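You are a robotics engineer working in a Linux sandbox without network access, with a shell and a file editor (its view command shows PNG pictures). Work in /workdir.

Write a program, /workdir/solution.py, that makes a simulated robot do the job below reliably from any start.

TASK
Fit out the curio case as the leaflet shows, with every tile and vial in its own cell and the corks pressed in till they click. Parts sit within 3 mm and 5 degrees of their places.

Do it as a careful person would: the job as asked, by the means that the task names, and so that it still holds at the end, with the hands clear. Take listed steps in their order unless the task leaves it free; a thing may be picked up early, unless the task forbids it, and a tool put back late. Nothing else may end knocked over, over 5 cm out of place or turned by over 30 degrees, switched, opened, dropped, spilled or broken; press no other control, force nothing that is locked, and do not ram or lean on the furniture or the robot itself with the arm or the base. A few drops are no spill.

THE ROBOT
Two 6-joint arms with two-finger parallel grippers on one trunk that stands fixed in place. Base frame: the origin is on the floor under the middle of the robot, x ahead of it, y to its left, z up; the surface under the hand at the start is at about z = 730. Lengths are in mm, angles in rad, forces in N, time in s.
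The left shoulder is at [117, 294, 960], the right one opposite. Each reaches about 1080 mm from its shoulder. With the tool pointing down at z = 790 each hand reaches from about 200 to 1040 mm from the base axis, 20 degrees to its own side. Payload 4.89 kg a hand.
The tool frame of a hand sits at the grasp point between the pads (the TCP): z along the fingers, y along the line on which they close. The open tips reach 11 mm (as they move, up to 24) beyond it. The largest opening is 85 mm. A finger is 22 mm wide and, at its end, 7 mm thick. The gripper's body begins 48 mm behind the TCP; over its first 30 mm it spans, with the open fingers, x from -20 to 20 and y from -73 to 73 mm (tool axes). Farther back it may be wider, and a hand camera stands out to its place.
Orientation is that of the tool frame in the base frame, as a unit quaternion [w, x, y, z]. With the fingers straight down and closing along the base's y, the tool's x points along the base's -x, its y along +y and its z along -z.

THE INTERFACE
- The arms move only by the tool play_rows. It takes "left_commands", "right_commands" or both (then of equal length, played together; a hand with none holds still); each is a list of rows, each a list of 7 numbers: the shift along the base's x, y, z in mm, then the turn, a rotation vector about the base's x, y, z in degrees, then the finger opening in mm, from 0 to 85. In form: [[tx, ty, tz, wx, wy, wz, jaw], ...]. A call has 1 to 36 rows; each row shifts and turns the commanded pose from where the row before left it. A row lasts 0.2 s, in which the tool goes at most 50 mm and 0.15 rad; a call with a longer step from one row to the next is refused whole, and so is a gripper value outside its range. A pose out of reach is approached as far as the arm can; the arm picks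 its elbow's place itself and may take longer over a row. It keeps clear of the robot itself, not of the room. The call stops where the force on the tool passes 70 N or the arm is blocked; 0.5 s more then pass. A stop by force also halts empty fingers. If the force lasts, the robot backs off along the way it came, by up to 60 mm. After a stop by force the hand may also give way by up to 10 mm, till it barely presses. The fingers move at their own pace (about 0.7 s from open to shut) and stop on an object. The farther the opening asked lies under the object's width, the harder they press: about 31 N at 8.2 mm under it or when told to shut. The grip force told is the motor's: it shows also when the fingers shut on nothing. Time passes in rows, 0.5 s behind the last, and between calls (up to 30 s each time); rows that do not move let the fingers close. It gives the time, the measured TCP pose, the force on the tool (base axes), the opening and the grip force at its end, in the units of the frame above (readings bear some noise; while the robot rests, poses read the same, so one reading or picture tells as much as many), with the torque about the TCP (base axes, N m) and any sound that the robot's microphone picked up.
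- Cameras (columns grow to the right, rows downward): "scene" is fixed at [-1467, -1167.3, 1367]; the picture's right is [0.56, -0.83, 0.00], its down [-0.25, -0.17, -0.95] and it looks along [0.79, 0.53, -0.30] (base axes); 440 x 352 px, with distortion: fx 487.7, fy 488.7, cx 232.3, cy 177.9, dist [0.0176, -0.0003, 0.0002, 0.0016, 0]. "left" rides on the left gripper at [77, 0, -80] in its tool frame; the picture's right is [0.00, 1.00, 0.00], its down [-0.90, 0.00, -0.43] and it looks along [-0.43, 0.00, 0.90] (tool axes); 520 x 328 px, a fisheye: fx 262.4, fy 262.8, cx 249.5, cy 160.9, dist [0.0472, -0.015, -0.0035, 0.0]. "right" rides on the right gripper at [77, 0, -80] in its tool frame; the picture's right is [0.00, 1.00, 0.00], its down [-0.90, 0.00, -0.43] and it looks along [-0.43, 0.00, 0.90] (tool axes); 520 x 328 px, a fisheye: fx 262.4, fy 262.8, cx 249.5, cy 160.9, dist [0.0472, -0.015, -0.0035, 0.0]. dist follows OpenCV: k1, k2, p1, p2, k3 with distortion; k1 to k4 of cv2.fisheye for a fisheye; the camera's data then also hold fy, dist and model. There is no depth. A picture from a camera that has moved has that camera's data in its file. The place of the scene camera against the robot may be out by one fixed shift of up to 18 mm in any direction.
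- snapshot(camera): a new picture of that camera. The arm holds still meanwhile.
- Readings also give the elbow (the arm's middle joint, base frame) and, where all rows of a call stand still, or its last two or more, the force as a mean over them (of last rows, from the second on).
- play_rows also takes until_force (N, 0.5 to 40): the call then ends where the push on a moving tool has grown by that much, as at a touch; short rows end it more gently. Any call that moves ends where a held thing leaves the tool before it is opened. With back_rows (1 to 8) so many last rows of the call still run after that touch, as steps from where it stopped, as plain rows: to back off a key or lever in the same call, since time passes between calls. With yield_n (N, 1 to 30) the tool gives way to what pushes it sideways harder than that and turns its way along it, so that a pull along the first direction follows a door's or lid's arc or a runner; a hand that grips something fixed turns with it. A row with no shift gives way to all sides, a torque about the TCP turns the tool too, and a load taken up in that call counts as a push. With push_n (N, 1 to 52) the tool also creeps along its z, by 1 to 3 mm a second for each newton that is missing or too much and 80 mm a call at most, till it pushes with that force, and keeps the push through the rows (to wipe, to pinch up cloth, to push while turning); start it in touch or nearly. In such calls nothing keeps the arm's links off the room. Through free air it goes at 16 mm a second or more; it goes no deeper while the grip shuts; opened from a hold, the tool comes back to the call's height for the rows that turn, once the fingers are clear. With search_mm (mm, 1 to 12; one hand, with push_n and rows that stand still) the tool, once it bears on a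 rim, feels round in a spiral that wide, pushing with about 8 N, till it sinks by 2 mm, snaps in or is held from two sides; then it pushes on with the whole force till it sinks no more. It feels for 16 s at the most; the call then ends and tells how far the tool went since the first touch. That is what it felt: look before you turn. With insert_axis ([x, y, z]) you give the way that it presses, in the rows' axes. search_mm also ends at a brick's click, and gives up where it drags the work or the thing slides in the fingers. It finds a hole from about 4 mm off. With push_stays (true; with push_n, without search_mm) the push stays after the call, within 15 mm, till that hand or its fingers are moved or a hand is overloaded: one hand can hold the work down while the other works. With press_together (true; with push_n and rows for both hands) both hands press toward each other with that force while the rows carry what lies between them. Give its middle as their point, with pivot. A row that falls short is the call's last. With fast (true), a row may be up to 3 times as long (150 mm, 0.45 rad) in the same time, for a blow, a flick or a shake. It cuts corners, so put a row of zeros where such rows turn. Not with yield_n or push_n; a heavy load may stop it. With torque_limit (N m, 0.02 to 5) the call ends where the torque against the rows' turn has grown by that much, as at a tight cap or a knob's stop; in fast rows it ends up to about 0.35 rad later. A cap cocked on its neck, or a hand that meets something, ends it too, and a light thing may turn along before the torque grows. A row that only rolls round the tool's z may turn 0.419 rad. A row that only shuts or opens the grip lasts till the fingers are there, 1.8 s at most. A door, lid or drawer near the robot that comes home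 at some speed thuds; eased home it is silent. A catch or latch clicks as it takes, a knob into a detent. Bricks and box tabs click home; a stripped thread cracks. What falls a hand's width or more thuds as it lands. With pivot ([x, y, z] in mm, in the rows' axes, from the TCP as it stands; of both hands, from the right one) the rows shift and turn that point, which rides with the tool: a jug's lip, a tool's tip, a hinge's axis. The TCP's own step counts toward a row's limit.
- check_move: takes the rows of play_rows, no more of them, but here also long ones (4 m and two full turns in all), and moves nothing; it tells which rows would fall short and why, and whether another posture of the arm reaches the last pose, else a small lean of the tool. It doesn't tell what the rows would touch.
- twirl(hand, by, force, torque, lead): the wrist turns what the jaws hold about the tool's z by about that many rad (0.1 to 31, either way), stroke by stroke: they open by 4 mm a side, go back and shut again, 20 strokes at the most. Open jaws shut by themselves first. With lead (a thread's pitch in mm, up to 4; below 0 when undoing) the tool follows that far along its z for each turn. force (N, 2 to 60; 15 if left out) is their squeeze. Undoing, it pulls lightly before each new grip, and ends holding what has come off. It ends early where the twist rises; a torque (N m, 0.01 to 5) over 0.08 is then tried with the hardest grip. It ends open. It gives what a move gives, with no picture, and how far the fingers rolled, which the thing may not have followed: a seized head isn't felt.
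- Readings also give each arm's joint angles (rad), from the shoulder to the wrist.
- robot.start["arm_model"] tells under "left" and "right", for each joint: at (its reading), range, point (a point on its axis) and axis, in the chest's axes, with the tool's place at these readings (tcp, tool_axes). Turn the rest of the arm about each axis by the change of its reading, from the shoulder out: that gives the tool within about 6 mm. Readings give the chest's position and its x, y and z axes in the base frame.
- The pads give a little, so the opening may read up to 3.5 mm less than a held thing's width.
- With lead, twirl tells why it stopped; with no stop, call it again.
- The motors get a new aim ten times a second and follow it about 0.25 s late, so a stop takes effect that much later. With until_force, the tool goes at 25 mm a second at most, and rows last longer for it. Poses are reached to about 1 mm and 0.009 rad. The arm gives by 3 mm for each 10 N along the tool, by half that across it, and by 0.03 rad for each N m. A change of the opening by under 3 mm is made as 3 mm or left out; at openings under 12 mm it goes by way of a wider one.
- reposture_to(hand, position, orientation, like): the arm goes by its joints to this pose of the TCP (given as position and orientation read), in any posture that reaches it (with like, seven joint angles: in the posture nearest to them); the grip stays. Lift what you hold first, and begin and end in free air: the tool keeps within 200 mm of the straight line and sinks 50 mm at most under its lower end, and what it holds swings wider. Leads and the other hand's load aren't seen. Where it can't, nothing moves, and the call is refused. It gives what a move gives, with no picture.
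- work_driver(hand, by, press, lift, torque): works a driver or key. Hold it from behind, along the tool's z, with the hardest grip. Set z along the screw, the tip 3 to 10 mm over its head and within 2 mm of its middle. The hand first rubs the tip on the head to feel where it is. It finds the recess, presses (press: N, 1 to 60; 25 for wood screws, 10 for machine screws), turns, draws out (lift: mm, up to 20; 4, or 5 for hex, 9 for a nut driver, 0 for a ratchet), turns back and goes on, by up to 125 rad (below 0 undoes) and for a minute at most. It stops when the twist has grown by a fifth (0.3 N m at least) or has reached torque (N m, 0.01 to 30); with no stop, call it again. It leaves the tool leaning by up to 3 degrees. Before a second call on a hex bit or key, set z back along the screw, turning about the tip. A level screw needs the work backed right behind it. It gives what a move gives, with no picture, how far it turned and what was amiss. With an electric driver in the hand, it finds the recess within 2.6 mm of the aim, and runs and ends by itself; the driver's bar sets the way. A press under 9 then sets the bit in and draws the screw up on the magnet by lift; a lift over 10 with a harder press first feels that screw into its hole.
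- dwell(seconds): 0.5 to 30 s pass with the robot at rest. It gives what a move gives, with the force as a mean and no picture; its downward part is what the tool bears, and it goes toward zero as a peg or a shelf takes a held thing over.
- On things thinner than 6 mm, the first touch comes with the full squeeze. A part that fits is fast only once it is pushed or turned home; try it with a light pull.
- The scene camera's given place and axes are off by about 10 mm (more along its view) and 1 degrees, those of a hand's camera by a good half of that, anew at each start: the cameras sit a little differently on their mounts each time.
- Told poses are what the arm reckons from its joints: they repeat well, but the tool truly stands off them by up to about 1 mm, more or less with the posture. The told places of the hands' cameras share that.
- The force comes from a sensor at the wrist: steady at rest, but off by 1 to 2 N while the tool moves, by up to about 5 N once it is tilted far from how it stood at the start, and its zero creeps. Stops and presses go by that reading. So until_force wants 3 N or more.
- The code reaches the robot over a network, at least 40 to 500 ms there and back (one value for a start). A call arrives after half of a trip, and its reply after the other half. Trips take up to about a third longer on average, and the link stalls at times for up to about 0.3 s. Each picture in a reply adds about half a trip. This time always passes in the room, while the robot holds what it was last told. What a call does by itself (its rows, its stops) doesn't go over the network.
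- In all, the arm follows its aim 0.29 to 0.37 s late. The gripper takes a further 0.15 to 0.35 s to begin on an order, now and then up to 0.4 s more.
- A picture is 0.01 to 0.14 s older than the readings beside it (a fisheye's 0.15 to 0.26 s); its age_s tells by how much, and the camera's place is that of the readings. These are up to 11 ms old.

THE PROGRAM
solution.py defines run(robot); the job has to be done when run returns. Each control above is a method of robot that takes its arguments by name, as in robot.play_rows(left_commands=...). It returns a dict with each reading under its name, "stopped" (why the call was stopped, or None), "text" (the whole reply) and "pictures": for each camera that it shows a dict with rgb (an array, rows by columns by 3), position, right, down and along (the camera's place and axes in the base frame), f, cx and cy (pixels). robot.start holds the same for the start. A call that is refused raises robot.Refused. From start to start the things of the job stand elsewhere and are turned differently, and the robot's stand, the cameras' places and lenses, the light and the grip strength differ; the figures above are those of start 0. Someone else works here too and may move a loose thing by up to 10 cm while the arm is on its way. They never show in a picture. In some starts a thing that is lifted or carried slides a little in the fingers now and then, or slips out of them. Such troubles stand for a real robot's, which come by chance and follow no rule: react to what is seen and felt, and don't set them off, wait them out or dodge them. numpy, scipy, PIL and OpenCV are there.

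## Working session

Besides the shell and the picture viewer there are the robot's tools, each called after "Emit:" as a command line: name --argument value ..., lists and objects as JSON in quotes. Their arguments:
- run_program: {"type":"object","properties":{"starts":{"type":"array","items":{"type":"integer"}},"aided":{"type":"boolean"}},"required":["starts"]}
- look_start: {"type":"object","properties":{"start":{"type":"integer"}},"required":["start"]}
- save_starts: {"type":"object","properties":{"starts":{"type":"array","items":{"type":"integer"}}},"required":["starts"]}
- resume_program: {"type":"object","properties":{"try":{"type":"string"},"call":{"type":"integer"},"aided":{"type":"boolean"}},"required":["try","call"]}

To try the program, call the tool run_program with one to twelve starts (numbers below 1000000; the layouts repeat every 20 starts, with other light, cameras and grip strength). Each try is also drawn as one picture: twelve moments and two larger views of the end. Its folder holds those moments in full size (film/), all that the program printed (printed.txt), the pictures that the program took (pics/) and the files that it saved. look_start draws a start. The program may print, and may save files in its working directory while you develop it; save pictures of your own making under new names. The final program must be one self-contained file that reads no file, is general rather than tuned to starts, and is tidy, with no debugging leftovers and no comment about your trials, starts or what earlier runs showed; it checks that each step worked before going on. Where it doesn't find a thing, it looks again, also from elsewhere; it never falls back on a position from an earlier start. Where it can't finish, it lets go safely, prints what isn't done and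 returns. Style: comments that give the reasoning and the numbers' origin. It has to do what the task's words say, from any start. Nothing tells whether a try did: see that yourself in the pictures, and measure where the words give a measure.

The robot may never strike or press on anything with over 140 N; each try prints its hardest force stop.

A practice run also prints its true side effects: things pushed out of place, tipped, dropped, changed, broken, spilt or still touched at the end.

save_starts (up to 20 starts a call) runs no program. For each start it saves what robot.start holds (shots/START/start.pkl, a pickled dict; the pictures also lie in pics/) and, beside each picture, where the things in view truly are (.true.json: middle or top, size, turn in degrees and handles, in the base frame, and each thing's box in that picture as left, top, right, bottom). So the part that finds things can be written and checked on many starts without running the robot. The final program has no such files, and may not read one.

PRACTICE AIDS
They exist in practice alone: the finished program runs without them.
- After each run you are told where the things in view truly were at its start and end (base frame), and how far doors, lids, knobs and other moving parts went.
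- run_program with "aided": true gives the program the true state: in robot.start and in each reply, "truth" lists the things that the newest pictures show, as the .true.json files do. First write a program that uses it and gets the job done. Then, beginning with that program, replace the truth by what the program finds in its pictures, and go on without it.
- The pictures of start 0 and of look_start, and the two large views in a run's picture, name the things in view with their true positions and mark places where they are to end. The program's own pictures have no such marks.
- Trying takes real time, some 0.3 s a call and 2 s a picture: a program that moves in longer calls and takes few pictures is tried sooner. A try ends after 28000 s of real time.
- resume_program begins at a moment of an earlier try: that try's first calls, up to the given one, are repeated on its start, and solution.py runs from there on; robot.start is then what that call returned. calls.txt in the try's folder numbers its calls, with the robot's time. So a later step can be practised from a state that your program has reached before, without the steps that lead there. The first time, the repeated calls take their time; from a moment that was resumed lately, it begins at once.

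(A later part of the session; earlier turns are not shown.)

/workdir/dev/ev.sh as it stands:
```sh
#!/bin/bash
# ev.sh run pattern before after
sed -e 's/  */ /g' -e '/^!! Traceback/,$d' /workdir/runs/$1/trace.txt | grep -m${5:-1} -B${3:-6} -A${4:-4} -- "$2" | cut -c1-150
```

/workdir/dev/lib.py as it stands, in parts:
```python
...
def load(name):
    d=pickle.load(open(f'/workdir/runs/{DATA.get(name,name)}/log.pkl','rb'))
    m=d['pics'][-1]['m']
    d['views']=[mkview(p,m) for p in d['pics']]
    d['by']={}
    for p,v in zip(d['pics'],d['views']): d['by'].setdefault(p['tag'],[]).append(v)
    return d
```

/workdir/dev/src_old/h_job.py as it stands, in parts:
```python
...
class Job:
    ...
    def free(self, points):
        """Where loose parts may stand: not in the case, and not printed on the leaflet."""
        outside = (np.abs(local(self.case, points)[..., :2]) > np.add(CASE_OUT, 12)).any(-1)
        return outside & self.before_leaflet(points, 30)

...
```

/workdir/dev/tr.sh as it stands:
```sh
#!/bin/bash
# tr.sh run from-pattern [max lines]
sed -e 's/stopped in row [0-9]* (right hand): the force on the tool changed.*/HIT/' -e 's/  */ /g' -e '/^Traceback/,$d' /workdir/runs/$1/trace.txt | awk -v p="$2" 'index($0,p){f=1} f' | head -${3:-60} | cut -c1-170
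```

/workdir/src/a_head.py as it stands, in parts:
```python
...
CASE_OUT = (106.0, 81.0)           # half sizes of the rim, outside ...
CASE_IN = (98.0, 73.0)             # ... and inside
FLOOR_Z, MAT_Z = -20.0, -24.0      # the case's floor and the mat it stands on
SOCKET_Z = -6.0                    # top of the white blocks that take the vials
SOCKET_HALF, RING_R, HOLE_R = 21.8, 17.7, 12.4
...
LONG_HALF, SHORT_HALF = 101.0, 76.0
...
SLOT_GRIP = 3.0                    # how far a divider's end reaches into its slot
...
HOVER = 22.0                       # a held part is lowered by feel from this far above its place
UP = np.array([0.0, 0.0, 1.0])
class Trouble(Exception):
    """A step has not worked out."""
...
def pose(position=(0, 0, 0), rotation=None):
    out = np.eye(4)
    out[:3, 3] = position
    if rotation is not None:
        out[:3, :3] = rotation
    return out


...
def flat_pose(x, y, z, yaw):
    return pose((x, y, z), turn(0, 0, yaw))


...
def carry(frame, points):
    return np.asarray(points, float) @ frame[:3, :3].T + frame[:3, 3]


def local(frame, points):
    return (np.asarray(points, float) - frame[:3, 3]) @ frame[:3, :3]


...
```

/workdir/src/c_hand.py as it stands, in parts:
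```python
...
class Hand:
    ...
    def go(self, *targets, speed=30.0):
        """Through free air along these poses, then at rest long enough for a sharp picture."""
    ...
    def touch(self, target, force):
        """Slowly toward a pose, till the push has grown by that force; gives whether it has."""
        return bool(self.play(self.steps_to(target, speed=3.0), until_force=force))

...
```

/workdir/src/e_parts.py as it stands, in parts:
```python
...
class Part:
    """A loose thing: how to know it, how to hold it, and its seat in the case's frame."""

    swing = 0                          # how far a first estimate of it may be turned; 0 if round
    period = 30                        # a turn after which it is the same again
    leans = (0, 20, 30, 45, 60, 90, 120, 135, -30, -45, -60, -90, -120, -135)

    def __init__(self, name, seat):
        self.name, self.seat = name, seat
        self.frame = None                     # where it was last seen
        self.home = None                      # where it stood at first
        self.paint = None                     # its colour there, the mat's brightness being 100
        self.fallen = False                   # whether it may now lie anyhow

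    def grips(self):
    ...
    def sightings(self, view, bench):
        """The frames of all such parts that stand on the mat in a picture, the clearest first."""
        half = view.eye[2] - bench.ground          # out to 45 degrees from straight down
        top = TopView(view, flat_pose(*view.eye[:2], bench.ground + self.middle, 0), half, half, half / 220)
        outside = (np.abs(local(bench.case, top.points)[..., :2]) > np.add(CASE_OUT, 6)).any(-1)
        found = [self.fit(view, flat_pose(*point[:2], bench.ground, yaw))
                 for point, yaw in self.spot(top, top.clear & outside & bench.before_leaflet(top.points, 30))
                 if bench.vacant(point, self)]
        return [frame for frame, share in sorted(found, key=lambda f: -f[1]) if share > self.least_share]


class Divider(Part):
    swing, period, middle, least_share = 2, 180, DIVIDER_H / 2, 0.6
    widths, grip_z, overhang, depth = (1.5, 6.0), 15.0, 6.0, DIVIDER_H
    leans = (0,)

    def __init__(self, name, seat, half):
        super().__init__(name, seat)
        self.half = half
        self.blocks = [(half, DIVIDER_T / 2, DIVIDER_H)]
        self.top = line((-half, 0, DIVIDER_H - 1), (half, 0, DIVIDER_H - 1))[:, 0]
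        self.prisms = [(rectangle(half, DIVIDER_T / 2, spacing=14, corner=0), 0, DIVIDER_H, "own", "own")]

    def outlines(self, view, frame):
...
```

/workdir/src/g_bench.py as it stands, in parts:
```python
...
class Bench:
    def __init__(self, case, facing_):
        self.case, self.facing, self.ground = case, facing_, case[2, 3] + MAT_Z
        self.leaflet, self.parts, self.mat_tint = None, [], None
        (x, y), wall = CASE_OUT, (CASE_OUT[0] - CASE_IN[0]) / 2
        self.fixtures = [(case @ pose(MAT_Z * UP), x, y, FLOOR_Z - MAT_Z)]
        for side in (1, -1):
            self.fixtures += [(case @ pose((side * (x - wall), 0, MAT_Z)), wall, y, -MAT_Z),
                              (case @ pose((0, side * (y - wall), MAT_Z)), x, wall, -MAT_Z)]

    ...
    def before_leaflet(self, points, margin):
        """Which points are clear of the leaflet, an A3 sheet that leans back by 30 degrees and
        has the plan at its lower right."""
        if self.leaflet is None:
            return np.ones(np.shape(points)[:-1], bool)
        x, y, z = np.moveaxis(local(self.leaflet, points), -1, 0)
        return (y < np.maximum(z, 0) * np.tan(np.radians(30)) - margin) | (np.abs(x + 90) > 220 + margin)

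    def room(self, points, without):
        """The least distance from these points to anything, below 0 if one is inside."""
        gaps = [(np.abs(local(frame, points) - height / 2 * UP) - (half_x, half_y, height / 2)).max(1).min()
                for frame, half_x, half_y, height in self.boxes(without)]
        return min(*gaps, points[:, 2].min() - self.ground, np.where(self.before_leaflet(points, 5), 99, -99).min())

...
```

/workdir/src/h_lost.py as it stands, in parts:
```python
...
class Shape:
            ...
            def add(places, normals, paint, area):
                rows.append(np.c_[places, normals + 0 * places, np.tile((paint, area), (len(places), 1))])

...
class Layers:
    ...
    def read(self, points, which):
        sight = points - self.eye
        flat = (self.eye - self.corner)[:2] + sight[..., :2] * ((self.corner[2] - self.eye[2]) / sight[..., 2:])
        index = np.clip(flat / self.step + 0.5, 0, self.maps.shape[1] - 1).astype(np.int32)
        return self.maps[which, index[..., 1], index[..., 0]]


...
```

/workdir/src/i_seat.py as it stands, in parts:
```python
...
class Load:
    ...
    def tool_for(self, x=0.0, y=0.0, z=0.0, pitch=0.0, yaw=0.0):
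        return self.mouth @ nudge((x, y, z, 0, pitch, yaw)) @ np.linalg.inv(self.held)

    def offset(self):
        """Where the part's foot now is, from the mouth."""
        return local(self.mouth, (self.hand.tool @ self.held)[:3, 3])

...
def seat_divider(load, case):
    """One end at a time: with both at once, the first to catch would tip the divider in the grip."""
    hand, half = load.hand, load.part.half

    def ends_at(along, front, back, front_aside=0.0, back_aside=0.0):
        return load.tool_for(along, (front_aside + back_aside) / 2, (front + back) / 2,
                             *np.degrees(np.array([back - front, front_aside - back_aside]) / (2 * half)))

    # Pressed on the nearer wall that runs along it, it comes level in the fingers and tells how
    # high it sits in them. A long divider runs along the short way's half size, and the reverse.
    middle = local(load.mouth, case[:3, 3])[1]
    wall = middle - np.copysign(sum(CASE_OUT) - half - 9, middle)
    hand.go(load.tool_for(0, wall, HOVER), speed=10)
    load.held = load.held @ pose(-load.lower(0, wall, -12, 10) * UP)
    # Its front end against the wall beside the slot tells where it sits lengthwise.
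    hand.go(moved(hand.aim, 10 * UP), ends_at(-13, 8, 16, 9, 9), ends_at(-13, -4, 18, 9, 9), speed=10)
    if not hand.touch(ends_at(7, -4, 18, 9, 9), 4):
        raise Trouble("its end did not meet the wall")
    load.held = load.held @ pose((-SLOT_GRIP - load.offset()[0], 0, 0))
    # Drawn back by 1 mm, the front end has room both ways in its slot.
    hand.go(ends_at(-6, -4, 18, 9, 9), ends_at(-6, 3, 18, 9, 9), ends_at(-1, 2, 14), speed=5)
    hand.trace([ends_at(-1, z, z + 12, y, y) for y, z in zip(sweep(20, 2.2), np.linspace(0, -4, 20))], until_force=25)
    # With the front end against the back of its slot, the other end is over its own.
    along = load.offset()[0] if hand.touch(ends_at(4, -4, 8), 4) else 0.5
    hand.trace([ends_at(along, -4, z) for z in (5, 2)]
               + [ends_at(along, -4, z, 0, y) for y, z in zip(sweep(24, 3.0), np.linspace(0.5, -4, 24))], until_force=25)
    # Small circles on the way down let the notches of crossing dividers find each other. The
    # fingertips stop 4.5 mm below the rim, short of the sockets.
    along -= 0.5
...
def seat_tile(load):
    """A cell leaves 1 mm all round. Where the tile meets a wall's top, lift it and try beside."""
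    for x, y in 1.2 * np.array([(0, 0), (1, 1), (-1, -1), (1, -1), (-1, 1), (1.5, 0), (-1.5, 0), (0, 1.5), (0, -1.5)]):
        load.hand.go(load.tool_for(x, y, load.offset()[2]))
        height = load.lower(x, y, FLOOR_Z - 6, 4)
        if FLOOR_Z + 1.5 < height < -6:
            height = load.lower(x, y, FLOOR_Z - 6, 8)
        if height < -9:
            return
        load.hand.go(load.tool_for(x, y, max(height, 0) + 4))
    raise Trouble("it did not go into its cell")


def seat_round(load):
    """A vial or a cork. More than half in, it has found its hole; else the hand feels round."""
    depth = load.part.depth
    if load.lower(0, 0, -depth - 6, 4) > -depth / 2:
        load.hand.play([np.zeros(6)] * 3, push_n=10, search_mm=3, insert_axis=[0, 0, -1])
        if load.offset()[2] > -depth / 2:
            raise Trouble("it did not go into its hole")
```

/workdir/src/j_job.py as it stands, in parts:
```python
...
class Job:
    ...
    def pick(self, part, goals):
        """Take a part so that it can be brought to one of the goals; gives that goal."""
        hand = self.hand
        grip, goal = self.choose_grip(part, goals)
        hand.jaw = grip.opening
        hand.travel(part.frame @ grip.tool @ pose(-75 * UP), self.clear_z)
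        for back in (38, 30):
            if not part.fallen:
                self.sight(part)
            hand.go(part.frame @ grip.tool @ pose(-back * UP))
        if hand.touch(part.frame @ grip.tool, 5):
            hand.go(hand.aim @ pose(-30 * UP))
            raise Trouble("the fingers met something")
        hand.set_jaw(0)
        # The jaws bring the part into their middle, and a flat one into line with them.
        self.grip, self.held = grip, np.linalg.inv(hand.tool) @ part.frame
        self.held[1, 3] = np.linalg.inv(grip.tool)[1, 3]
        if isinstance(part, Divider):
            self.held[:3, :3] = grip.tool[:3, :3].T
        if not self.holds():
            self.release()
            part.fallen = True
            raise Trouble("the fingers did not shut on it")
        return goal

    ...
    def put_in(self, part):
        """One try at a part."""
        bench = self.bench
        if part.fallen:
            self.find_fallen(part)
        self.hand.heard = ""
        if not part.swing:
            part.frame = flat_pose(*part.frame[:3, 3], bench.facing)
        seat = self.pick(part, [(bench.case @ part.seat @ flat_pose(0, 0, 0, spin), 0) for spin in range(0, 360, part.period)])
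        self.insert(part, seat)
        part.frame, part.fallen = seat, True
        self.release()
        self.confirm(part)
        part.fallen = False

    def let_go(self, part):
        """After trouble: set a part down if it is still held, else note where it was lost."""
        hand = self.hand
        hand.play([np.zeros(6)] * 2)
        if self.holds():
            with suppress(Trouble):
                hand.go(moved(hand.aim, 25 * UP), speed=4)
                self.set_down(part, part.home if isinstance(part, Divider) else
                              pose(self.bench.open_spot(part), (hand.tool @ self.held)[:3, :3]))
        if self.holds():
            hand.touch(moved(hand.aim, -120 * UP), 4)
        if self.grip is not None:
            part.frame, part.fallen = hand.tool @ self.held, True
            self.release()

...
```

```bash
cd /workdir; python3 - <<'E'
def sub(p,*pairs):
    s=open(p).read()
    for a,b in pairs:
        assert s.count(a)==1,(p,a,s.count(a))
        s=s.replace(a,b)
    open(p,'w').write(s)
sub('src/i_seat.py',
('''    # high it sits in them. A long divider runs along the short way's half size, and the reverse.
    middle = local(load.mouth, case[:3, 3])[1]
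    wall = middle - np.copysign(sum(CASE_OUT) - half - 9, middle)
''','''    # high it sits in them.
    middle = local(load.mouth, case[:3, 3])[1]
    wall = middle - np.copysign(CASE_OUT[1 if half == LONG_HALF else 0] - WALL / 2, middle)
'''),
('''ends_at(-13, 8, 16, 9, 9), ends_at(-13, -4, 18, 9, 9), speed=10)
    if not hand.touch(ends_at(7, -4, 18, 9, 9), 4):''','''ends_at(-13, 8, 24, 9, 9), ends_at(-13, -4, 24, 9, 9), speed=10)
    if not hand.touch(ends_at(7, -4, 24, 9, 9), 4):'''),
('''    load.held = load.held @ pose((-SLOT_GRIP - load.offset()[0], 0, 0))
''','''    load.held = load.held @ pose((half - SLOT_GRIP - load.offset((half, 0, 4))[0], 0, 0))
'''),
('ends_at(-6, -4, 18, 9, 9), ends_at(-6, 3, 18, 9, 9)','ends_at(-6, -4, 24, 9, 9), ends_at(-6, 4, 20, 9, 9)'),
('''    def offset(self):
        """Where the part's foot now is, from the mouth."""
        return local(self.mouth, (self.hand.tool @ self.held)[:3, 3])''','''    def offset(self, point=(0, 0, 0)):
        """Where the part's foot, or another of its points, now is from the mouth."""
        return local(self.mouth, carry(self.hand.tool @ self.held, point))'''),
('''    for x, y in 1.2 * np.array([(0, 0), (1, 1), (-1, -1), (1, -1), (-1, 1), (1.5, 0), (-1.5, 0), (0, 1.5), (0, -1.5)]):
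        load.hand.go(load.tool_for(x, y, load.offset()[2]))
''','''    above = HOVER
    for x, y in 1.2 * np.array([(0, 0), (1, 1), (-1, -1), (1, -1), (-1, 1), (1.5, 0), (-1.5, 0), (0, 1.5), (0, -1.5)]):
        load.hand.go(load.tool_for(x, y, above))
'''),
('''        load.hand.go(load.tool_for(x, y, max(height, 0) + 4))
''','''        above = max(height, 0) + 4
        load.hand.go(load.tool_for(x, y, above))
'''),
('''    depth = load.part.depth
    if load.lower''','''    depth = load.part.depth
    load.hand.go(load.tool_for(0, 0, HOVER))
    if load.lower'''))
sub('src/a_head.py',('''CASE_IN = (98.0, 73.0)             # ... and inside
''','''CASE_IN = (98.0, 73.0)             # ... and inside
WALL = CASE_OUT[0] - CASE_IN[0]
'''))
sub('src/g_bench.py',('(x, y), wall = CASE_OUT, (CASE_OUT[0] - CASE_IN[0]) / 2','(x, y), wall = CASE_OUT, WALL / 2'),('self.before_leaflet(points, 5)','self.before_leaflet(points, 10)'))
sub('src/e_parts.py',('np.add(CASE_OUT, 6)','np.add(CASE_OUT, 12)'),
('''    period = 30                        # a turn after which it is the same again
''','''    period = 30                        # a turn after which it is the same again
    short_by = 0.0                     # how far above its seat it is let go
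'''),
('''    leans = (0,)
''','''    leans, short_by = (0,), 6.5
'''))
sub('src/j_job.py',
('''        seat = self.pick(part, [(bench.case @ part.seat @ flat_pose(0, 0, 0, spin), 0) for spin in range(0, 360, part.period)])
''','''        goals = [(bench.case @ part.seat @ flat_pose(0, 0, part.short_by, spin), 0) for spin in range(0, 360, part.period)]
        seat = self.pick(part, goals) @ pose(-part.short_by * UP)
'''),
('''            hand.go(hand.aim @ pose(-30 * UP))
            raise Trouble("the fingers met''','''            hand.go(hand.aim @ pose(-30 * UP))
            part.fallen = True
            raise Trouble("the fingers met'''),
('''            part.frame, part.fallen = hand.tool @ self.held, True
''','''            part.frame, part.fallen = flat_pose(*(hand.tool @ self.held)[:2, 3], self.bench.ground, 0), True
'''))
open('dev/ed.py','w').write('''def sub(p,*pairs):
    p='/workdir/'+p; s=open(p).read()
    for a,b in pairs:
        assert s.count(a)==1,(p,a,s.count(a))
        s=s.replace(a,b)
    open(p,'w').write(s)
def between(p,a,b,new):
    p='/workdir/'+p; s=open(p).read(); i=s.index(a); j=s.index(b,i) if b else len(s)
    open(p,'w').write(s[:i]+new+s[j:])
''')
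E
dev/mk.sh dev/x0.py && echo ok
```

```text
ok
```

Emit:
run_program --starts '[1]'

```text
start 1: the program ran to its end; ended at 1186 s after 477 calls; force stops 0; side effects: none; picture: runs/020_start1/film.png
truly, at the start (base frame, mm): short divider middle [554.0, -521.0, 751.0], turned -135.0 degrees; short divider middle [580.0, -547.0, 751.0], turned -135.0 degrees; short divider middle [606.0, -573.0, 751.0], turned -135.0 degrees; long divider middle [632.0, -599.0, 751.0], turned -135.0 degrees; long divider middle [659.0, -626.0, 751.0], turned -135.0 degrees; cream reel tile middle [940.0, -56.0, 762.0], turned -128.0 degrees; red die tile middle [948.0, -290.0, 758.0], turned -133.0 degrees; black cog tile middle [884.0, -113.0, 758.0], turned -138.0 degrees; blue knob tile middle [1001.0, -116.0, 762.0], turned -130.0 degrees; yellow marble tile middle [827.0, -169.0, 762.0], turned -135.0 degrees; purple thimble tile middle [944.0, -173.0, 760.0], turned -140.0 degrees; green acorn tile middle [1061.0, -176.0, 764.0], turned -132.0 degrees; orange compass tile middle [888.0, -229.0, 757.0], turned -137.0 degrees; teal bead tile middle [1004.0, -233.0, 761.0], turned -129.0 degrees; red pigment vial middle [523.0, -452.0, 767.0], turned -135.0 degrees; blue pigment vial middle [481.0, -495.0, 767.0], turned -135.0 degrees
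truly, at the end (base frame, mm): short divider middle [807.0, -331.0, 755.0], turned 135.0 degrees; short divider middle [771.0, -367.0, 755.0], turned 135.0 degrees; short divider middle [736.0, -402.0, 755.0], turned 135.0 degrees; long divider middle [789.0, -384.0, 755.0], turned -135.0 degrees; long divider middle [754.0, -349.0, 755.0], turned -135.0 degrees; cream reel tile middle [790.0, -420.0, 766.0], turned -135.0 degrees; red die tile middle [754.0, -456.0, 762.0], turned -135.0 degrees; black cog tile middle [824.0, -314.0, 762.0], turned -135.0 degrees; blue knob tile middle [789.0, -348.0, 766.0], turned -134.0 degrees; yellow marble tile middle [753.0, -385.0, 766.0], turned -135.0 degrees; purple thimble tile middle [789.0, -279.0, 764.0], turned -136.0 degrees; green acorn tile middle [753.0, -313.0, 768.0], turned -135.0 degrees; orange compass tile middle [718.0, -349.0, 761.0], turned -135.0 degrees; teal bead tile middle [683.0, -386.0, 765.0], turned -135.0 degrees; red pigment vial middle [860.0, -349.0, 771.0], turned -135.0 degrees; blue pigment vial middle [825.0, -384.0, 771.0], turned -135.0 degrees
The case is fitted out.
```

```bash
cd /workdir; dev/tr.sh 020_start1 "look 9" 48; grep -A12 "== the cork" runs/020_start1/trace.txt | head -0; dev/tr.sh 020_start1 "== the cork" 22
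```

```text
 look 9 read_leaflet
 look 10 survey
 look 11 survey
 look 12 survey
 look 13 survey
== a long divider
 grip cost 0 w(1.5, 6.0) lean 0>0 cam 45>45 goal [285.66 829.79 750.97] yaw -135.25 tilt 0.00 0.0s
 look 14 sight
 fit [ 23.94 871.47 740.47] yaw -135.28 tilt 0.00 share 0.76
 look 15 sight
 fit [ 24.54 871.26 740.47] yaw -135.25 tilt 0.00 share 0.63
 104.7 pick uvz[ 24.47 870.59 773.5 ] gap 17.9 F[0.4 0.1 0.9] until=5 
 107.5 pick uvz[ 24.61 870.87 773.6 ] gap 3.9 F[ 0.3 -0.2 0.6] 
 look 16 insert
 121.8 seat_divider uvz[286.1 882.04 819.2 ] gap 3.9 F[ 0.4 -0.6 -0.6] 
 124.9 seat_divider uvz[286.1 882.33 797.6 ] gap 3.9 F[ 0.3 -0.1 0.7] until=10 HIT 
 127.7 seat_divider uvz[294.23 838.56 806.9 ] gap 3.9 F[ 0.5 0.4 -0.3] 
 129.8 seat_divider uvz[283.97 838.77 807.7 ] gap 3.9 F[ 2. 0.3 -0.1] until=4 HIT 
 132.2 seat_divider uvz[285.25 829.72 805.3 ] gap 3.9 F[0.4 0.2 0.1] 
 137.7 seat_divider uvz[284.89 830.21 799.4 ] gap 3.9 F[ 0. -0.4 -0.5] until=25 
 139.2 seat_divider uvz[283.76 829.93 800. ] gap 3.9 F[ 1.3 -1. -0.2] until=4 HIT 
 145.8 seat_divider uvz[285.88 830.07 792.4 ] gap 3.9 F[ 0.2 -0.4 -0.2] until=25 
 152.4 seat_divider uvz[285.95 830.57 783.7 ] gap 3.9 F[ 0.2 -0.8 0.2] until=25 
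 155.2 release uvz[286.02 830.5 783.7 ] gap 12.0 F[ 0.1 -0.5 0.3] 
 159.7 confirm uvz[286.17 830.07 813.2 ] gap 0.0 F[ 0.3 -0.4 -0.7] 
 163.9 confirm uvz[285.81 830.43 788.8 ] gap 0.0 F[-0.3 -0.1 1.2] until=8 HIT 
 look 17 conf
== a long divider
 grip cost 0 w(1.5, 6.0) lean 0>0 cam 45>45 goal [285.88 779.79 750.97] yaw -135.25 tilt 0.00 0.0s
 look 18 sight
 fit [ 24.01 908.32 740.47] yaw -135.21 tilt 0.00 share 0.83
 look 19 sight
 fit [ 23.99 908.22 740.47] yaw -135.26 tilt 0.00 share 0.70
 179.3 pick uvz[ 23.48 908.21 774.2 ] gap 17.9 F[ 0.3 -0.1 0.1] until=5 
 182.3 pick uvz[ 23.48 908.21 774.4 ] gap 3.9 F[ 0.3 -0.2 0.4] 
 look 20 insert
 197.1 seat_divider uvz[285.6 727.26 820.7 ] gap 3.9 F[-0.2 0.1 0.3] 
 200.3 seat_divider uvz[285.74 727.54 798.2 ] gap 3.9 F[ 0.2 -0.1 2.1] until=10 HIT 
 203.5 seat_divider uvz[293.17 788.57 807.6 ] gap 3.9 F[ 0.7 -0.3 0.1] 
 205.6 seat_divider uvz[282.77 788.92 808.2 ] gap 3.9 F[2.7 0.3 0.8] until=4 HIT 
 208.1 seat_divider uvz[283.83 779.66 805.4 ] gap 3.9 F[0.2 0.3 0.2] 
 213.5 seat_divider uvz[284.68 779.94 800.1 ] gap 3.9 F[ 0.1 0.4 -0. ] until=25 
 215.0 seat_divider uvz[282.91 779.73 800.4 ] gap 3.9 F[2.1 0.3 0.1] until=4 HIT 
 221.6 seat_divider uvz[284.68 779.66 793. ] gap 3.9 F[-0.2 -0.2 0.3] until=25 
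 228.2 seat_divider uvz[284.61 779.3 784. ] gap 3.9 F[ 1.2 -0.1 0.9] until=25 
 231.1 release uvz[284.61 779.3 783.9 ] gap 12.0 F[-0.2 -0.3 0.3] 
 235.5 confirm uvz[285.11 779.51 813.8 ] gap 0.0 F[ 0.1 0.3 -0.4] 
 239.8 confirm uvz[286.1 779.8 788.8] gap 0.0 F[-0.1 -0.4 1.9] until=8 HIT 
== the cork for row 2, column 4
 grip cost 0 w(13.5, 19.5) lean 0>0 cam 15>15 goal [210.77 804.47 788.47] yaw -45.25 tilt 0.00 0.1s
 look 82 sight
 fit [285.68 677.61 740.47] yaw -45.25 tilt 0.00 share 0.94
 look 83 sight
 fit [285.67 677.76 740.47] yaw -45.25 tilt 0.00 share 1.00
 1040.8 pick uvz[285.6 677.48 774.4 ] gap 32.5 F[-1.6 -0.3 -0.3] until=5 
 1043.8 pick uvz[285.6 677.48 774.3 ] gap 16.9 F[-1.4 -0.4 -0.2] 
 look 84 insert
 1057.2 seat_round uvz[211.5 804.9 852.2] gap 16.9 F[-1.8 -0.6 -1.2] 
 1060.4 seat_round uvz[211.14 804.4 823.4 ] gap 16.9 F[-2.2 -0.2 0.9] until=4 HIT 
 1063.3 release uvz[211.21 804.48 823.5 ] gap 25.5 F[-1.7 -0.3 -0.1] 
 1067.8 confirm uvz[211.07 804.48 853.4 ] gap 0.0 F[-1.7 -0.3 -1.4] 
 1071.7 confirm uvz[211.42 804.69 833.2 ] gap 0.0 F[-0.8 -0.3 0.9] until=4 HIT 
 1074.7 confirm uvz[211.78 806.03 831.1 ] gap 0.0 F[-2.7 -2.4 24.2] push_=30 snap
 t: 1074.7 | left_position: [439.0, 419.9, 1080.1] | left_orientation: [0.001, -0.001, 1.0, -0.001] | left_ft_force: [0.0, -0.7, -0.9] | left_mean force: [-0.15, -0.5, -0
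 look 85 conf
== the cork for row 1, column 2
 grip cost 0 w(13.5, 19.5) lean 0>0 cam 15>15 goal [310.56 854.9 788.47] yaw -45.25 tilt 0.00 0.1s
 look 86 sight
 fit [230.7 677.63 740.47] yaw -45.25 tilt 0.00 share 0.96
 look 87 sight
```

View /workdir/runs/020_start1/film.png

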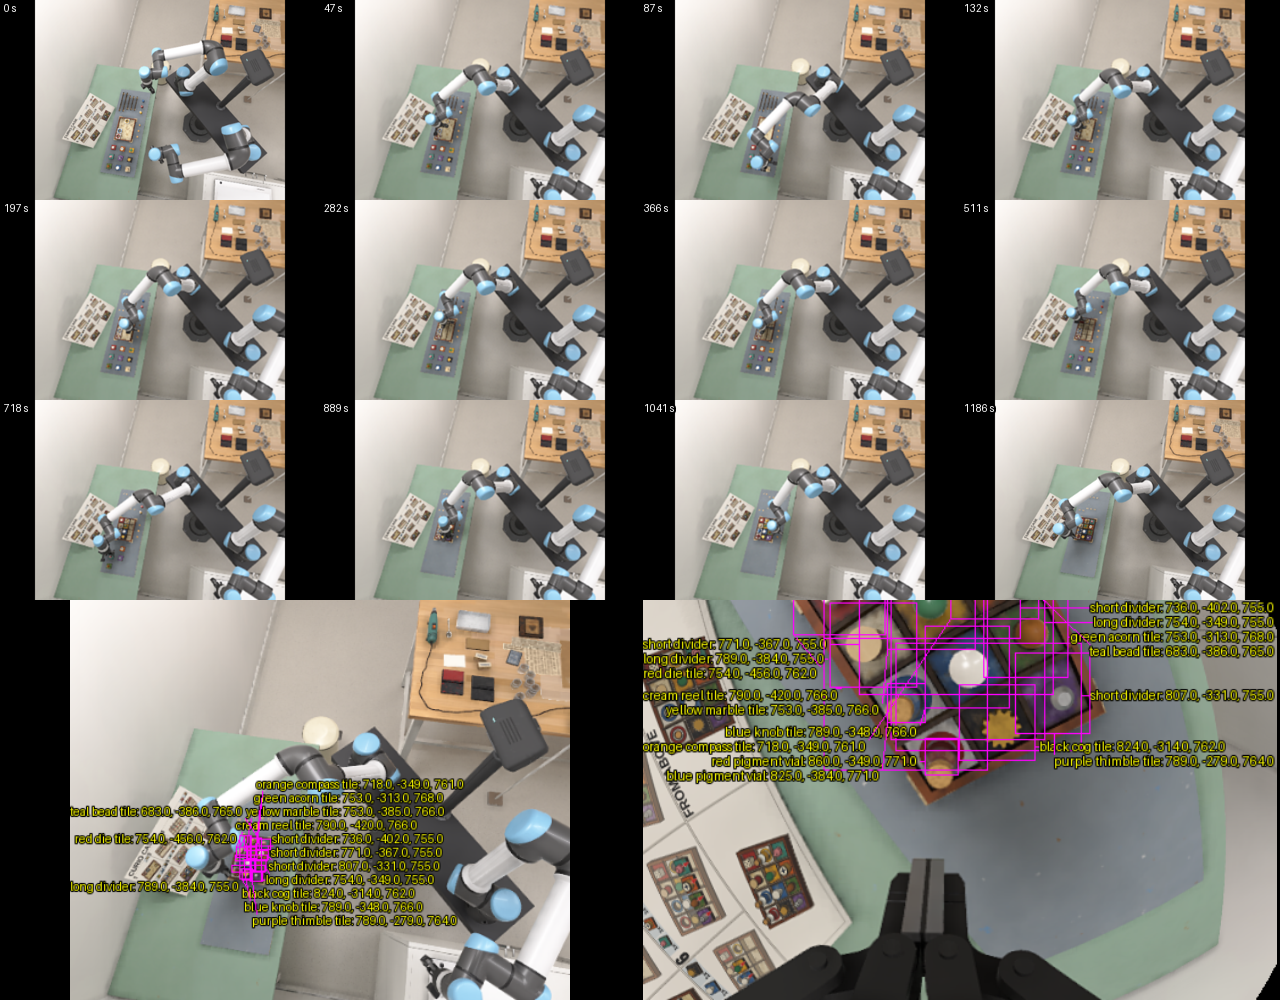

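Emit:
run_program --starts '[2,3,4,5,6,7]'

```text
start 2: the program ran to its end; ended at 1379 s after 582 calls; force stops 0; side effects: none; picture: runs/021_start2/film.png
truly, at the start (base frame, mm): short divider middle [554.0, -521.0, 751.0], turned -135.0 degrees; short divider middle [580.0, -547.0, 751.0], turned -135.0 degrees; short divider middle [606.0, -573.0, 751.0], turned -135.0 degrees; long divider middle [632.0, -599.0, 751.0], turned -135.0 degrees; long divider middle [659.0, -626.0, 751.0], turned -135.0 degrees; cream reel tile middle [940.0, -56.0, 762.0], turned -128.0 degrees; red die tile middle [948.0, -290.0, 758.0], turned -133.0 degrees; black cog tile middle [884.0, -113.0, 758.0], turned -138.0 degrees; blue knob tile middle [1001.0, -116.0, 762.0], turned -130.0 degrees; yellow marble tile middle [827.0, -169.0, 762.0], turned -135.0 degrees; purple thimble tile middle [944.0, -173.0, 760.0], turned -140.0 degrees; green acorn tile middle [1061.0, -176.0, 764.0], turned -132.0 degrees; orange compass tile middle [888.0, -229.0, 757.0], turned -137.0 degrees; teal bead tile middle [1004.0, -233.0, 761.0], turned -129.0 degrees; red pigment vial middle [523.0, -452.0, 767.0], turned -135.0 degrees; blue pigment vial middle [481.0, -495.0, 767.0], turned -135.0 degrees
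truly, at the end (base frame, mm): short divider middle [736.0, -402.0, 755.0], turned 135.0 degrees; short divider middle [807.0, -332.0, 755.0], turned 135.0 degrees; short divider middle [771.0, -367.0, 755.0], turned 135.0 degrees; long divider middle [789.0, -385.0, 755.0], turned -135.0 degrees; long divider middle [754.0, -350.0, 755.0], turned -135.0 degrees; cream reel tile middle [789.0, -421.0, 766.0], turned -135.0 degrees; red die tile middle [753.0, -455.0, 762.0], turned -135.0 degrees; black cog tile middle [824.0, -313.0, 762.0], turned -134.0 degrees; blue knob tile middle [789.0, -350.0, 766.0], turned -135.0 degrees; yellow marble tile middle [753.0, -384.0, 766.0], turned -135.0 degrees; purple thimble tile middle [789.0, -278.0, 764.0], turned -135.0 degrees; green acorn tile middle [754.0, -314.0, 768.0], turned -135.0 degrees; orange compass tile middle [718.0, -349.0, 761.0], turned -135.0 degrees; teal bead tile middle [683.0, -385.0, 765.0], turned -134.0 degrees; red pigment vial middle [860.0, -349.0, 771.0], turned -135.0 degrees; blue pigment vial middle [825.0, -384.0, 771.0], turned -135.0 degrees
the tile for row 2, column 2: it did not go into its cell
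the tile for row 3, column 4: it did not go into its cell
The case is fitted out.

start 3: the program ran to its end; ended at 1273 s after 603 calls; force stops 0; side effects: none; picture: runs/021_start3/film.png
truly, at the start (base frame, mm): short divider middle [554.0, -521.0, 751.0], turned -135.0 degrees; short divider middle [580.0, -547.0, 751.0], turned -135.0 degrees; short divider middle [606.0, -573.0, 751.0], turned -135.0 degrees; long divider middle [632.0, -599.0, 751.0], turned -135.0 degrees; long divider middle [659.0, -626.0, 751.0], turned -135.0 degrees; cream reel tile middle [940.0, -56.0, 762.0], turned -128.0 degrees; red die tile middle [948.0, -290.0, 758.0], turned -133.0 degrees; black cog tile middle [884.0, -113.0, 758.0], turned -138.0 degrees; blue knob tile middle [1001.0, -116.0, 762.0], turned -130.0 degrees; yellow marble tile middle [827.0, -169.0, 762.0], turned -135.0 degrees; purple thimble tile middle [944.0, -173.0, 760.0], turned -140.0 degrees; green acorn tile middle [1061.0, -176.0, 764.0], turned -132.0 degrees; orange compass tile middle [888.0, -229.0, 757.0], turned -137.0 degrees; teal bead tile middle [1004.0, -233.0, 761.0], turned -129.0 degrees; red pigment vial middle [523.0, -452.0, 767.0], turned -135.0 degrees; blue pigment vial middle [481.0, -495.0, 767.0], turned -135.0 degrees
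truly, at the end (base frame, mm): short divider middle [736.0, -403.0, 755.0], turned 135.0 degrees; short divider middle [806.0, -333.0, 755.0], turned 135.0 degrees; short divider middle [771.0, -368.0, 755.0], turned 135.0 degrees; long divider middle [789.0, -386.0, 755.0], turned -135.0 degrees; long divider middle [754.0, -351.0, 755.0], turned -135.0 degrees; cream reel tile middle [789.0, -421.0, 766.0], turned -135.0 degrees; red die tile middle [753.0, -457.0, 762.0], turned -135.0 degrees; black cog tile middle [825.0, -314.0, 762.0], turned -135.0 degrees; blue knob tile middle [790.0, -351.0, 766.0], turned -135.0 degrees; yellow marble tile middle [753.0, -386.0, 766.0], turned -135.0 degrees; purple thimble tile middle [788.0, -280.0, 764.0], turned -137.0 degrees; green acorn tile middle [755.0, -316.0, 768.0], turned -135.0 degrees; orange compass tile middle [718.0, -351.0, 761.0], turned -135.0 degrees; teal bead tile middle [684.0, -386.0, 765.0], turned -136.0 degrees; red pigment vial middle [860.0, -351.0, 771.0], turned -132.0 degrees; blue pigment vial middle [825.0, -385.0, 771.0], turned -135.0 degrees
the tile for row 1, column 3: it was not where it had been seen
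the tile for row 3, column 4: it did not go into its cell
the tile for row 3, column 4: it did not go into its cell
The case is fitted out.

start 4: the program ran to its end; ended at 1041 s after 476 calls; force stops 0; side effects: none; picture: runs/021_start4/film.png
truly, at the start (base frame, mm): short divider middle [554.0, -521.0, 751.0], turned -135.0 degrees; short divider middle [580.0, -547.0, 751.0], turned -135.0 degrees; short divider middle [606.0, -573.0, 751.0], turned -135.0 degrees; long divider middle [632.0, -599.0, 751.0], turned -135.0 degrees; long divider middle [659.0, -626.0, 751.0], turned -135.0 degrees; cream reel tile middle [940.0, -56.0, 762.0], turned -128.0 degrees; red die tile middle [948.0, -290.0, 758.0], turned -133.0 degrees; black cog tile middle [884.0, -113.0, 758.0], turned -138.0 degrees; blue knob tile middle [1001.0, -116.0, 762.0], turned -130.0 degrees; yellow marble tile middle [827.0, -169.0, 762.0], turned -135.0 degrees; purple thimble tile middle [944.0, -173.0, 760.0], turned -140.0 degrees; green acorn tile middle [1061.0, -176.0, 764.0], turned -132.0 degrees; orange compass tile middle [888.0, -229.0, 757.0], turned -137.0 degrees; teal bead tile middle [1004.0, -233.0, 761.0], turned -129.0 degrees; red pigment vial middle [523.0, -452.0, 767.0], turned -135.0 degrees; blue pigment vial middle [481.0, -495.0, 767.0], turned -135.0 degrees
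truly, at the end (base frame, mm): short divider middle [735.0, -402.0, 755.0], turned 135.0 degrees; short divider middle [771.0, -367.0, 755.0], turned 135.0 degrees; short divider middle [806.0, -331.0, 755.0], turned 135.0 degrees; long divider middle [789.0, -385.0, 755.0], turned -135.0 degrees; long divider middle [753.0, -349.0, 755.0], turned -135.0 degrees; cream reel tile middle [789.0, -421.0, 766.0], turned -135.0 degrees; red die tile middle [753.0, -456.0, 762.0], turned -135.0 degrees; black cog tile middle [823.0, -314.0, 762.0], turned -134.0 degrees; blue knob tile middle [790.0, -349.0, 766.0], turned -135.0 degrees; yellow marble tile middle [753.0, -384.0, 766.0], turned -135.0 degrees; purple thimble tile middle [789.0, -279.0, 764.0], turned -135.0 degrees; green acorn tile middle [754.0, -314.0, 768.0], turned -135.0 degrees; orange compass tile middle [718.0, -350.0, 761.0], turned -135.0 degrees; teal bead tile middle [683.0, -385.0, 765.0], turned -135.0 degrees; red pigment vial middle [860.0, -349.0, 771.0], turned -135.0 degrees; blue pigment vial middle [824.0, -384.0, 771.0], turned -135.0 degrees
The case is fitted out.

start 5: the program ran to its end; ended at 1395 s after 572 calls; force stops 0; side effects: none; picture: runs/021_start5/film.png
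truly, at the start (base frame, mm): short divider middle [554.0, -521.0, 751.0], turned -135.0 degrees; short divider middle [580.0, -547.0, 751.0], turned -135.0 degrees; short divider middle [606.0, -573.0, 751.0], turned -135.0 degrees; long divider middle [632.0, -599.0, 751.0], turned -135.0 degrees; long divider middle [659.0, -626.0, 751.0], turned -135.0 degrees; cream reel tile middle [940.0, -56.0, 762.0], turned -128.0 degrees; red die tile middle [948.0, -290.0, 758.0], turned -133.0 degrees; black cog tile middle [884.0, -113.0, 758.0], turned -138.0 degrees; blue knob tile middle [1001.0, -116.0, 762.0], turned -130.0 degrees; yellow marble tile middle [827.0, -169.0, 762.0], turned -135.0 degrees; purple thimble tile middle [944.0, -173.0, 760.0], turned -140.0 degrees; green acorn tile middle [1061.0, -176.0, 764.0], turned -132.0 degrees; orange compass tile middle [888.0, -229.0, 757.0], turned -137.0 degrees; teal bead tile middle [1004.0, -233.0, 761.0], turned -129.0 degrees; red pigment vial middle [523.0, -452.0, 767.0], turned -135.0 degrees; blue pigment vial middle [481.0, -495.0, 767.0], turned -135.0 degrees
truly, at the end (base frame, mm): short divider middle [771.0, -367.0, 755.0], turned 135.0 degrees; short divider middle [736.0, -403.0, 755.0], turned 135.0 degrees; short divider middle [806.0, -332.0, 755.0], turned 135.0 degrees; long divider middle [789.0, -385.0, 755.0], turned -135.0 degrees; long divider middle [754.0, -350.0, 755.0], turned -135.0 degrees; cream reel tile middle [788.0, -421.0, 766.0], turned -135.0 degrees; red die tile middle [754.0, -455.0, 762.0], turned -135.0 degrees; black cog tile middle [824.0, -315.0, 762.0], turned -134.0 degrees; blue knob tile middle [789.0, -349.0, 766.0], turned -135.0 degrees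; yellow marble tile middle [753.0, -385.0, 766.0], turned -135.0 degrees; purple thimble tile middle [788.0, -278.0, 764.0], turned -135.0 degrees; green acorn tile middle [754.0, -314.0, 768.0], turned -135.0 degrees; orange compass tile middle [719.0, -349.0, 761.0], turned -135.0 degrees; teal bead tile middle [683.0, -385.0, 765.0], turned -135.0 degrees; red pigment vial middle [860.0, -349.0, 771.0], turned -135.0 degrees; blue pigment vial middle [825.0, -385.0, 771.0], turned -135.0 degrees
the tile for row 3, column 3: it did not go into its cell
the tile for row 3, column 1: it did not go into its cell
The case is fitted out.

start 6: the program ran to its end; ended at 1008 s after 477 calls; force stops 0; side effects: none; picture: runs/021_start6/film.png
truly, at the start (base frame, mm): short divider middle [554.0, -521.0, 751.0], turned -135.0 degrees; short divider middle [580.0, -547.0, 751.0], turned -135.0 degrees; short divider middle [606.0, -573.0, 751.0], turned -135.0 degrees; long divider middle [632.0, -599.0, 751.0], turned -135.0 degrees; long divider middle [659.0, -626.0, 751.0], turned -135.0 degrees; cream reel tile middle [940.0, -56.0, 762.0], turned -128.0 degrees; red die tile middle [948.0, -290.0, 758.0], turned -133.0 degrees; black cog tile middle [884.0, -113.0, 758.0], turned -138.0 degrees; blue knob tile middle [1001.0, -116.0, 762.0], turned -130.0 degrees; yellow marble tile middle [827.0, -169.0, 762.0], turned -135.0 degrees; purple thimble tile middle [944.0, -173.0, 760.0], turned -140.0 degrees; green acorn tile middle [1061.0, -176.0, 764.0], turned -132.0 degrees; orange compass tile middle [888.0, -229.0, 757.0], turned -137.0 degrees; teal bead tile middle [1004.0, -233.0, 761.0], turned -129.0 degrees; red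 pigment vial middle [523.0, -452.0, 767.0], turned -135.0 degrees; blue pigment vial middle [481.0, -495.0, 767.0], turned -135.0 degrees
truly, at the end (base frame, mm): short divider middle [735.0, -402.0, 755.0], turned 135.0 degrees; short divider middle [771.0, -366.0, 755.0], turned 135.0 degrees; short divider middle [806.0, -331.0, 755.0], turned 135.0 degrees; long divider middle [789.0, -384.0, 755.0], turned -135.0 degrees; long divider middle [753.0, -349.0, 755.0], turned -135.0 degrees; cream reel tile middle [789.0, -420.0, 766.0], turned -135.0 degrees; red die tile middle [753.0, -455.0, 762.0], turned -135.0 degrees; black cog tile middle [824.0, -314.0, 762.0], turned -135.0 degrees; blue knob tile middle [789.0, -348.0, 766.0], turned -134.0 degrees; yellow marble tile middle [754.0, -384.0, 766.0], turned -135.0 degrees; purple thimble tile middle [789.0, -279.0, 764.0], turned -135.0 degrees; green acorn tile middle [753.0, -313.0, 768.0], turned -135.0 degrees; orange compass tile middle [718.0, -350.0, 761.0], turned -135.0 degrees; teal bead tile middle [683.0, -385.0, 765.0], turned -135.0 degrees; red pigment vial middle [860.0, -349.0, 771.0], turned -132.0 degrees; blue pigment vial middle [824.0, -384.0, 771.0], turned -135.0 degrees
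The case is fitted out.

start 7: the program ran to its end; ended at 860 s after 374 calls; force stops 0; side effects: none; picture: runs/021_start7/film.png
truly, at the start (base frame, mm): short divider middle [554.0, -521.0, 751.0], turned -135.0 degrees; short divider middle [580.0, -547.0, 751.0], turned -135.0 degrees; short divider middle [606.0, -573.0, 751.0], turned -135.0 degrees; long divider middle [632.0, -599.0, 751.0], turned -135.0 degrees; long divider middle [659.0, -626.0, 751.0], turned -135.0 degrees; cream reel tile middle [940.0, -56.0, 762.0], turned -128.0 degrees; red die tile middle [948.0, -290.0, 758.0], turned -133.0 degrees; black cog tile middle [884.0, -113.0, 758.0], turned -138.0 degrees; blue knob tile middle [1001.0, -116.0, 762.0], turned -130.0 degrees; yellow marble tile middle [827.0, -169.0, 762.0], turned -135.0 degrees; purple thimble tile middle [944.0, -173.0, 760.0], turned -140.0 degrees; green acorn tile middle [1061.0, -176.0, 764.0], turned -132.0 degrees; orange compass tile middle [888.0, -229.0, 757.0], turned -137.0 degrees; teal bead tile middle [1004.0, -233.0, 761.0], turned -129.0 degrees; red pigment vial middle [523.0, -452.0, 767.0], turned -135.0 degrees; blue pigment vial middle [481.0, -495.0, 767.0], turned -135.0 degrees
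truly, at the end (base frame, mm): short divider middle [554.0, -521.0, 751.0], turned -135.0 degrees; short divider middle [580.0, -547.0, 751.0], turned -135.0 degrees; short divider middle [606.0, -573.0, 751.0], turned -135.0 degrees; long divider middle [752.0, -334.0, 758.0], turned -137.0 degrees; long divider middle [788.0, -385.0, 755.0], turned -135.0 degrees; cream reel tile middle [940.0, -56.0, 762.0], turned -128.0 degrees; red die tile middle [948.0, -290.0, 758.0], turned -133.0 degrees; black cog tile middle [884.0, -113.0, 758.0], turned -138.0 degrees; blue knob tile middle [1001.0, -116.0, 762.0], turned -130.0 degrees; yellow marble tile middle [827.0, -169.0, 762.0], turned -135.0 degrees; purple thimble tile middle [944.0, -173.0, 760.0], turned -140.0 degrees; green acorn tile middle [1061.0, -176.0, 764.0], turned -132.0 degrees; orange compass tile middle [887.0, -229.0, 757.0], turned -137.0 degrees; teal bead tile middle [1004.0, -233.0, 761.0], turned -129.0 degrees; red pigment vial middle [523.0, -452.0, 767.0], turned -135.0 degrees; blue pigment vial middle [481.0, -495.0, 767.0], turned -135.0 degrees
a long divider: the arm stopped in row 11 (right hand): the held thing left the tool; the commanded pose is now the measured one
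a long divider: it stands nowhere on the mat
a long divider: it stands nowhere on the mat
a long divider: it stands nowhere on the mat
a long divider: it stands nowhere on the mat
a long divider: it stands nowhere on the mat
a long divider: it stands nowhere on the mat
a long divider: it stands nowhere on the mat
Stopped: a long divider could not be put in. Not done: a long divider, a short divider, a short divider, a short divider, the tile for row 1, column 4, the tile for row 1, column 3, the tile for row 2, column 3, the tile for row 2, column 2, the tile for row 2, column 1, the tile for row 3, column 4, the tile for row 3, column 3, the tile for row 3, column 2, the tile for row 3, column 1, the vial for row 2, column 4, the vial for row 1, column 2, the vial for row 1, column 1, the cork for row 2, column 4, the cork for row 1, column 2, the cork for row 1, column 1.
```

```bash
cd /workdir; for s in 2 3 5; do echo "-- $s"; grep -E "^==|look [0-9]+ insert|^!!|grip cost|seat_tile.*HIT| pick .*\] *$" runs/021_start$s/trace.txt | sed -e 's/  */ /g' | grep -B13 "did not go" | grep -vE "^--" | awk '/seat_tile/{n++; if(n>3) next} /==/{n=0} {print}' | cut -c1-110; done; dev/ev.sh 021_start7 "left the tool" 8 8
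```

```text
-- 2
== the tile for row 2, column 2
 grip cost 50.0 w(12.0, 33.0) lean 30>30 cam -130>-135 goal [310.69 804.22 744.57] yaw -45.05 tilt 0.00 0.8s
 629.7 pick uvz[615.96 790.05 788.4 ] gap 26.1 F[-0.4 1.7 0.1] 
 look 50 insert
 648.4 seat_tile uvz[301.79 803.84 808.9 ] gap 25.7 F[-0.3 2. -2.4] until=4 HIT 
 653.3 seat_tile uvz[303.35 804.69 811.9 ] gap 25.7 F[-0.1 1.8 -0.4] until=4 HIT 
 658.0 seat_tile uvz[300.87 802.21 812.5 ] gap 25.7 F[-0.1 2.2 0.5] until=4 HIT 
!! the tile for row 2, column 2: it did not go into its cell
== the tile for row 3, column 4
 grip cost 0 w(12.0, 33.0) lean 20>20 cam -128>-135 goal [210.74 754.13 744.57] yaw -45.05 tilt 0.00 0.1s
 820.5 pick uvz[540.02 874.62 785.9 ] gap 22.6 F[-0.1 1.4 0.3] 
 look 61 insert
 842.3 seat_tile uvz[204.99 753.99 809.5 ] gap 22.6 F[ 0.1 1.9 -0.6] until=4 HIT 
 847.2 seat_tile uvz[206.33 755.61 809.2 ] gap 22.6 F[-0.1 1.7 -0.3] until=4 HIT 
 852.0 seat_tile uvz[203.86 752.43 810. ] gap 22.6 F[ 0.2 1.5 -0.3] until=4 HIT 
!! the tile for row 3, column 4: it did not go into its cell
-- 3
== the tile for row 3, column 4
 grip cost 0 w(12.0, 33.0) lean 20>20 cam -128>-135 goal [210.78 755.17 744.27] yaw -45.01 tilt 0.00 0.1s
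 651.9 pick uvz[539.66 875.96 785.1 ] gap 22.7 F[-0.1 0.3 0.7] 
 look 59 insert
 668.4 seat_tile uvz[204.71 754.84 810.5 ] gap 22.4 F[0.1 0.9 0.3] until=4 HIT 
 672.4 seat_tile uvz[206.55 756.11 810.3 ] gap 22.4 F[0.3 0.8 0.9] until=4 HIT 
 676.3 seat_tile uvz[204.21 753.49 810.4 ] gap 22.4 F[-0.5 0.6 1.3] until=4 HIT 
!! the tile for row 3, column 4: it did not go into its cell
== the tile for row 3, column 4
 grip cost 0 w(12.0, 33.0) lean 20>20 cam -135>-135 goal [210.78 755.17 744.27] yaw -45.01 tilt 0.00 0.1s
 741.9 pick uvz[539.81 875.82 785.7 ] gap 22.7 F[-0.7 1.2 0.6] 
 look 62 insert
 763.8 seat_tile uvz[207.32 755.33 809.5 ] gap 22.7 F[0.1 0.7 0.5] until=4 HIT 
 767.8 seat_tile uvz[207.11 756.11 809.3 ] gap 22.7 F[-0.3 1.3 0.9] until=4 HIT 
 771.9 seat_tile uvz[206.19 753.78 809.6 ] gap 22.7 F[0.1 1. 0.6] until=4 HIT 
!! the tile for row 3, column 4: it did not go into its cell
-- 5
== the tile for row 3, column 3
 grip cost 0 w(12.0, 33.0) lean 0>0 cam 44>45 goal [259.95 756.3 744.17] yaw 45.16 tilt 0.00 0.1s
 789.3 pick uvz[464.99 790.69 786.7 ] gap 28.8 F[-0.4 0.2 0.2] 
 look 60 insert
 806.6 seat_tile uvz[260.36 756.18 809.5 ] gap 28.8 F[-0.1 0.4 1.7] until=4 HIT 
 811.5 seat_tile uvz[261.35 754.06 810.9 ] gap 28.8 F[-0.6 0.5 0.9] until=4 HIT 
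 816.5 seat_tile uvz[259.51 757.45 810.9 ] gap 28.8 F[-0.2 0.1 0.9] until=4 HIT 
!! the tile for row 3, column 3: it did not go into its cell
== the tile for row 3, column 1
 grip cost 0 w(12.0, 33.0) lean 20>20 cam -140>-135 goal [359.95 756.02 744.17] yaw 45.16 tilt 0.00 0.1s
 983.2 pick uvz[540.09 791.68 785.5 ] gap 19.5 F[ 0.2 0.4 -0.3] 
 look 71 insert
 997.7 seat_tile uvz[355.32 756.25 811.5 ] gap 18.9 F[-0.8 -0.1 -0.3] until=4 HIT 
 1002.7 seat_tile uvz[356.66 754.34 812. ] gap 18.9 F[ 0.1 0.3 -0.4] until=4 HIT 
 1007.8 seat_tile uvz[353.98 757.31 811.8 ] gap 18.9 F[-0.1 0.1 -0.6] until=4 HIT 
!! the tile for row 3, column 1: it did not go into its cell
 fit [ 23.13 871.05 740.87] yaw -135.04 tilt 0.00 share 0.91
 look 19 sight
 fit [ 23.66 870.93 740.87] yaw -135.06 tilt 0.00 share 0.87
 171.3 pick uvz[ 23.41 871.23 774.6 ] gap 18.1 F[ 0.1 -0.4 0.6] until=5 
 174.2 pick uvz[ 23.48 871.16 774.6 ] gap 4.1 F[ 0.2 -0.3 0.6] 
 look 20 insert
 188.3 seat_divider uvz[284.54 727.19 821.2 ] gap 4.1 F[ 0.3 -0.2 0. ] 
 191.4 seat_divider uvz[285.32 727.68 798.8 ] gap 4.1 F[ 0.3 -0.8 1.7] until=10 HIT 
 194.2 seat_divider uvz[292.74 788.99 807.6 ] gap 0.0 F[ 0.5 -0.5 0.2] stopped in row 11 (right hand): the held thing left the tool; the commanded pos
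!! a long divider: the arm stopped in row 11 (right hand): the held thing left the tool; the commanded pose is now the measured one
 195.5 let_go uvz[292.81 788.92 807.6 ] gap 0.0 F[ 0.1 -0.5 0. ] 
 198.2 release uvz[292.81 788.92 807.7 ] gap 8.0 F[ 0.1 -0.5 -0. ] 
== a long divider
 look 21 find_fallen
 look 22 find_fallen
 look 23 find_fallen
 look 24 find_fallen
```

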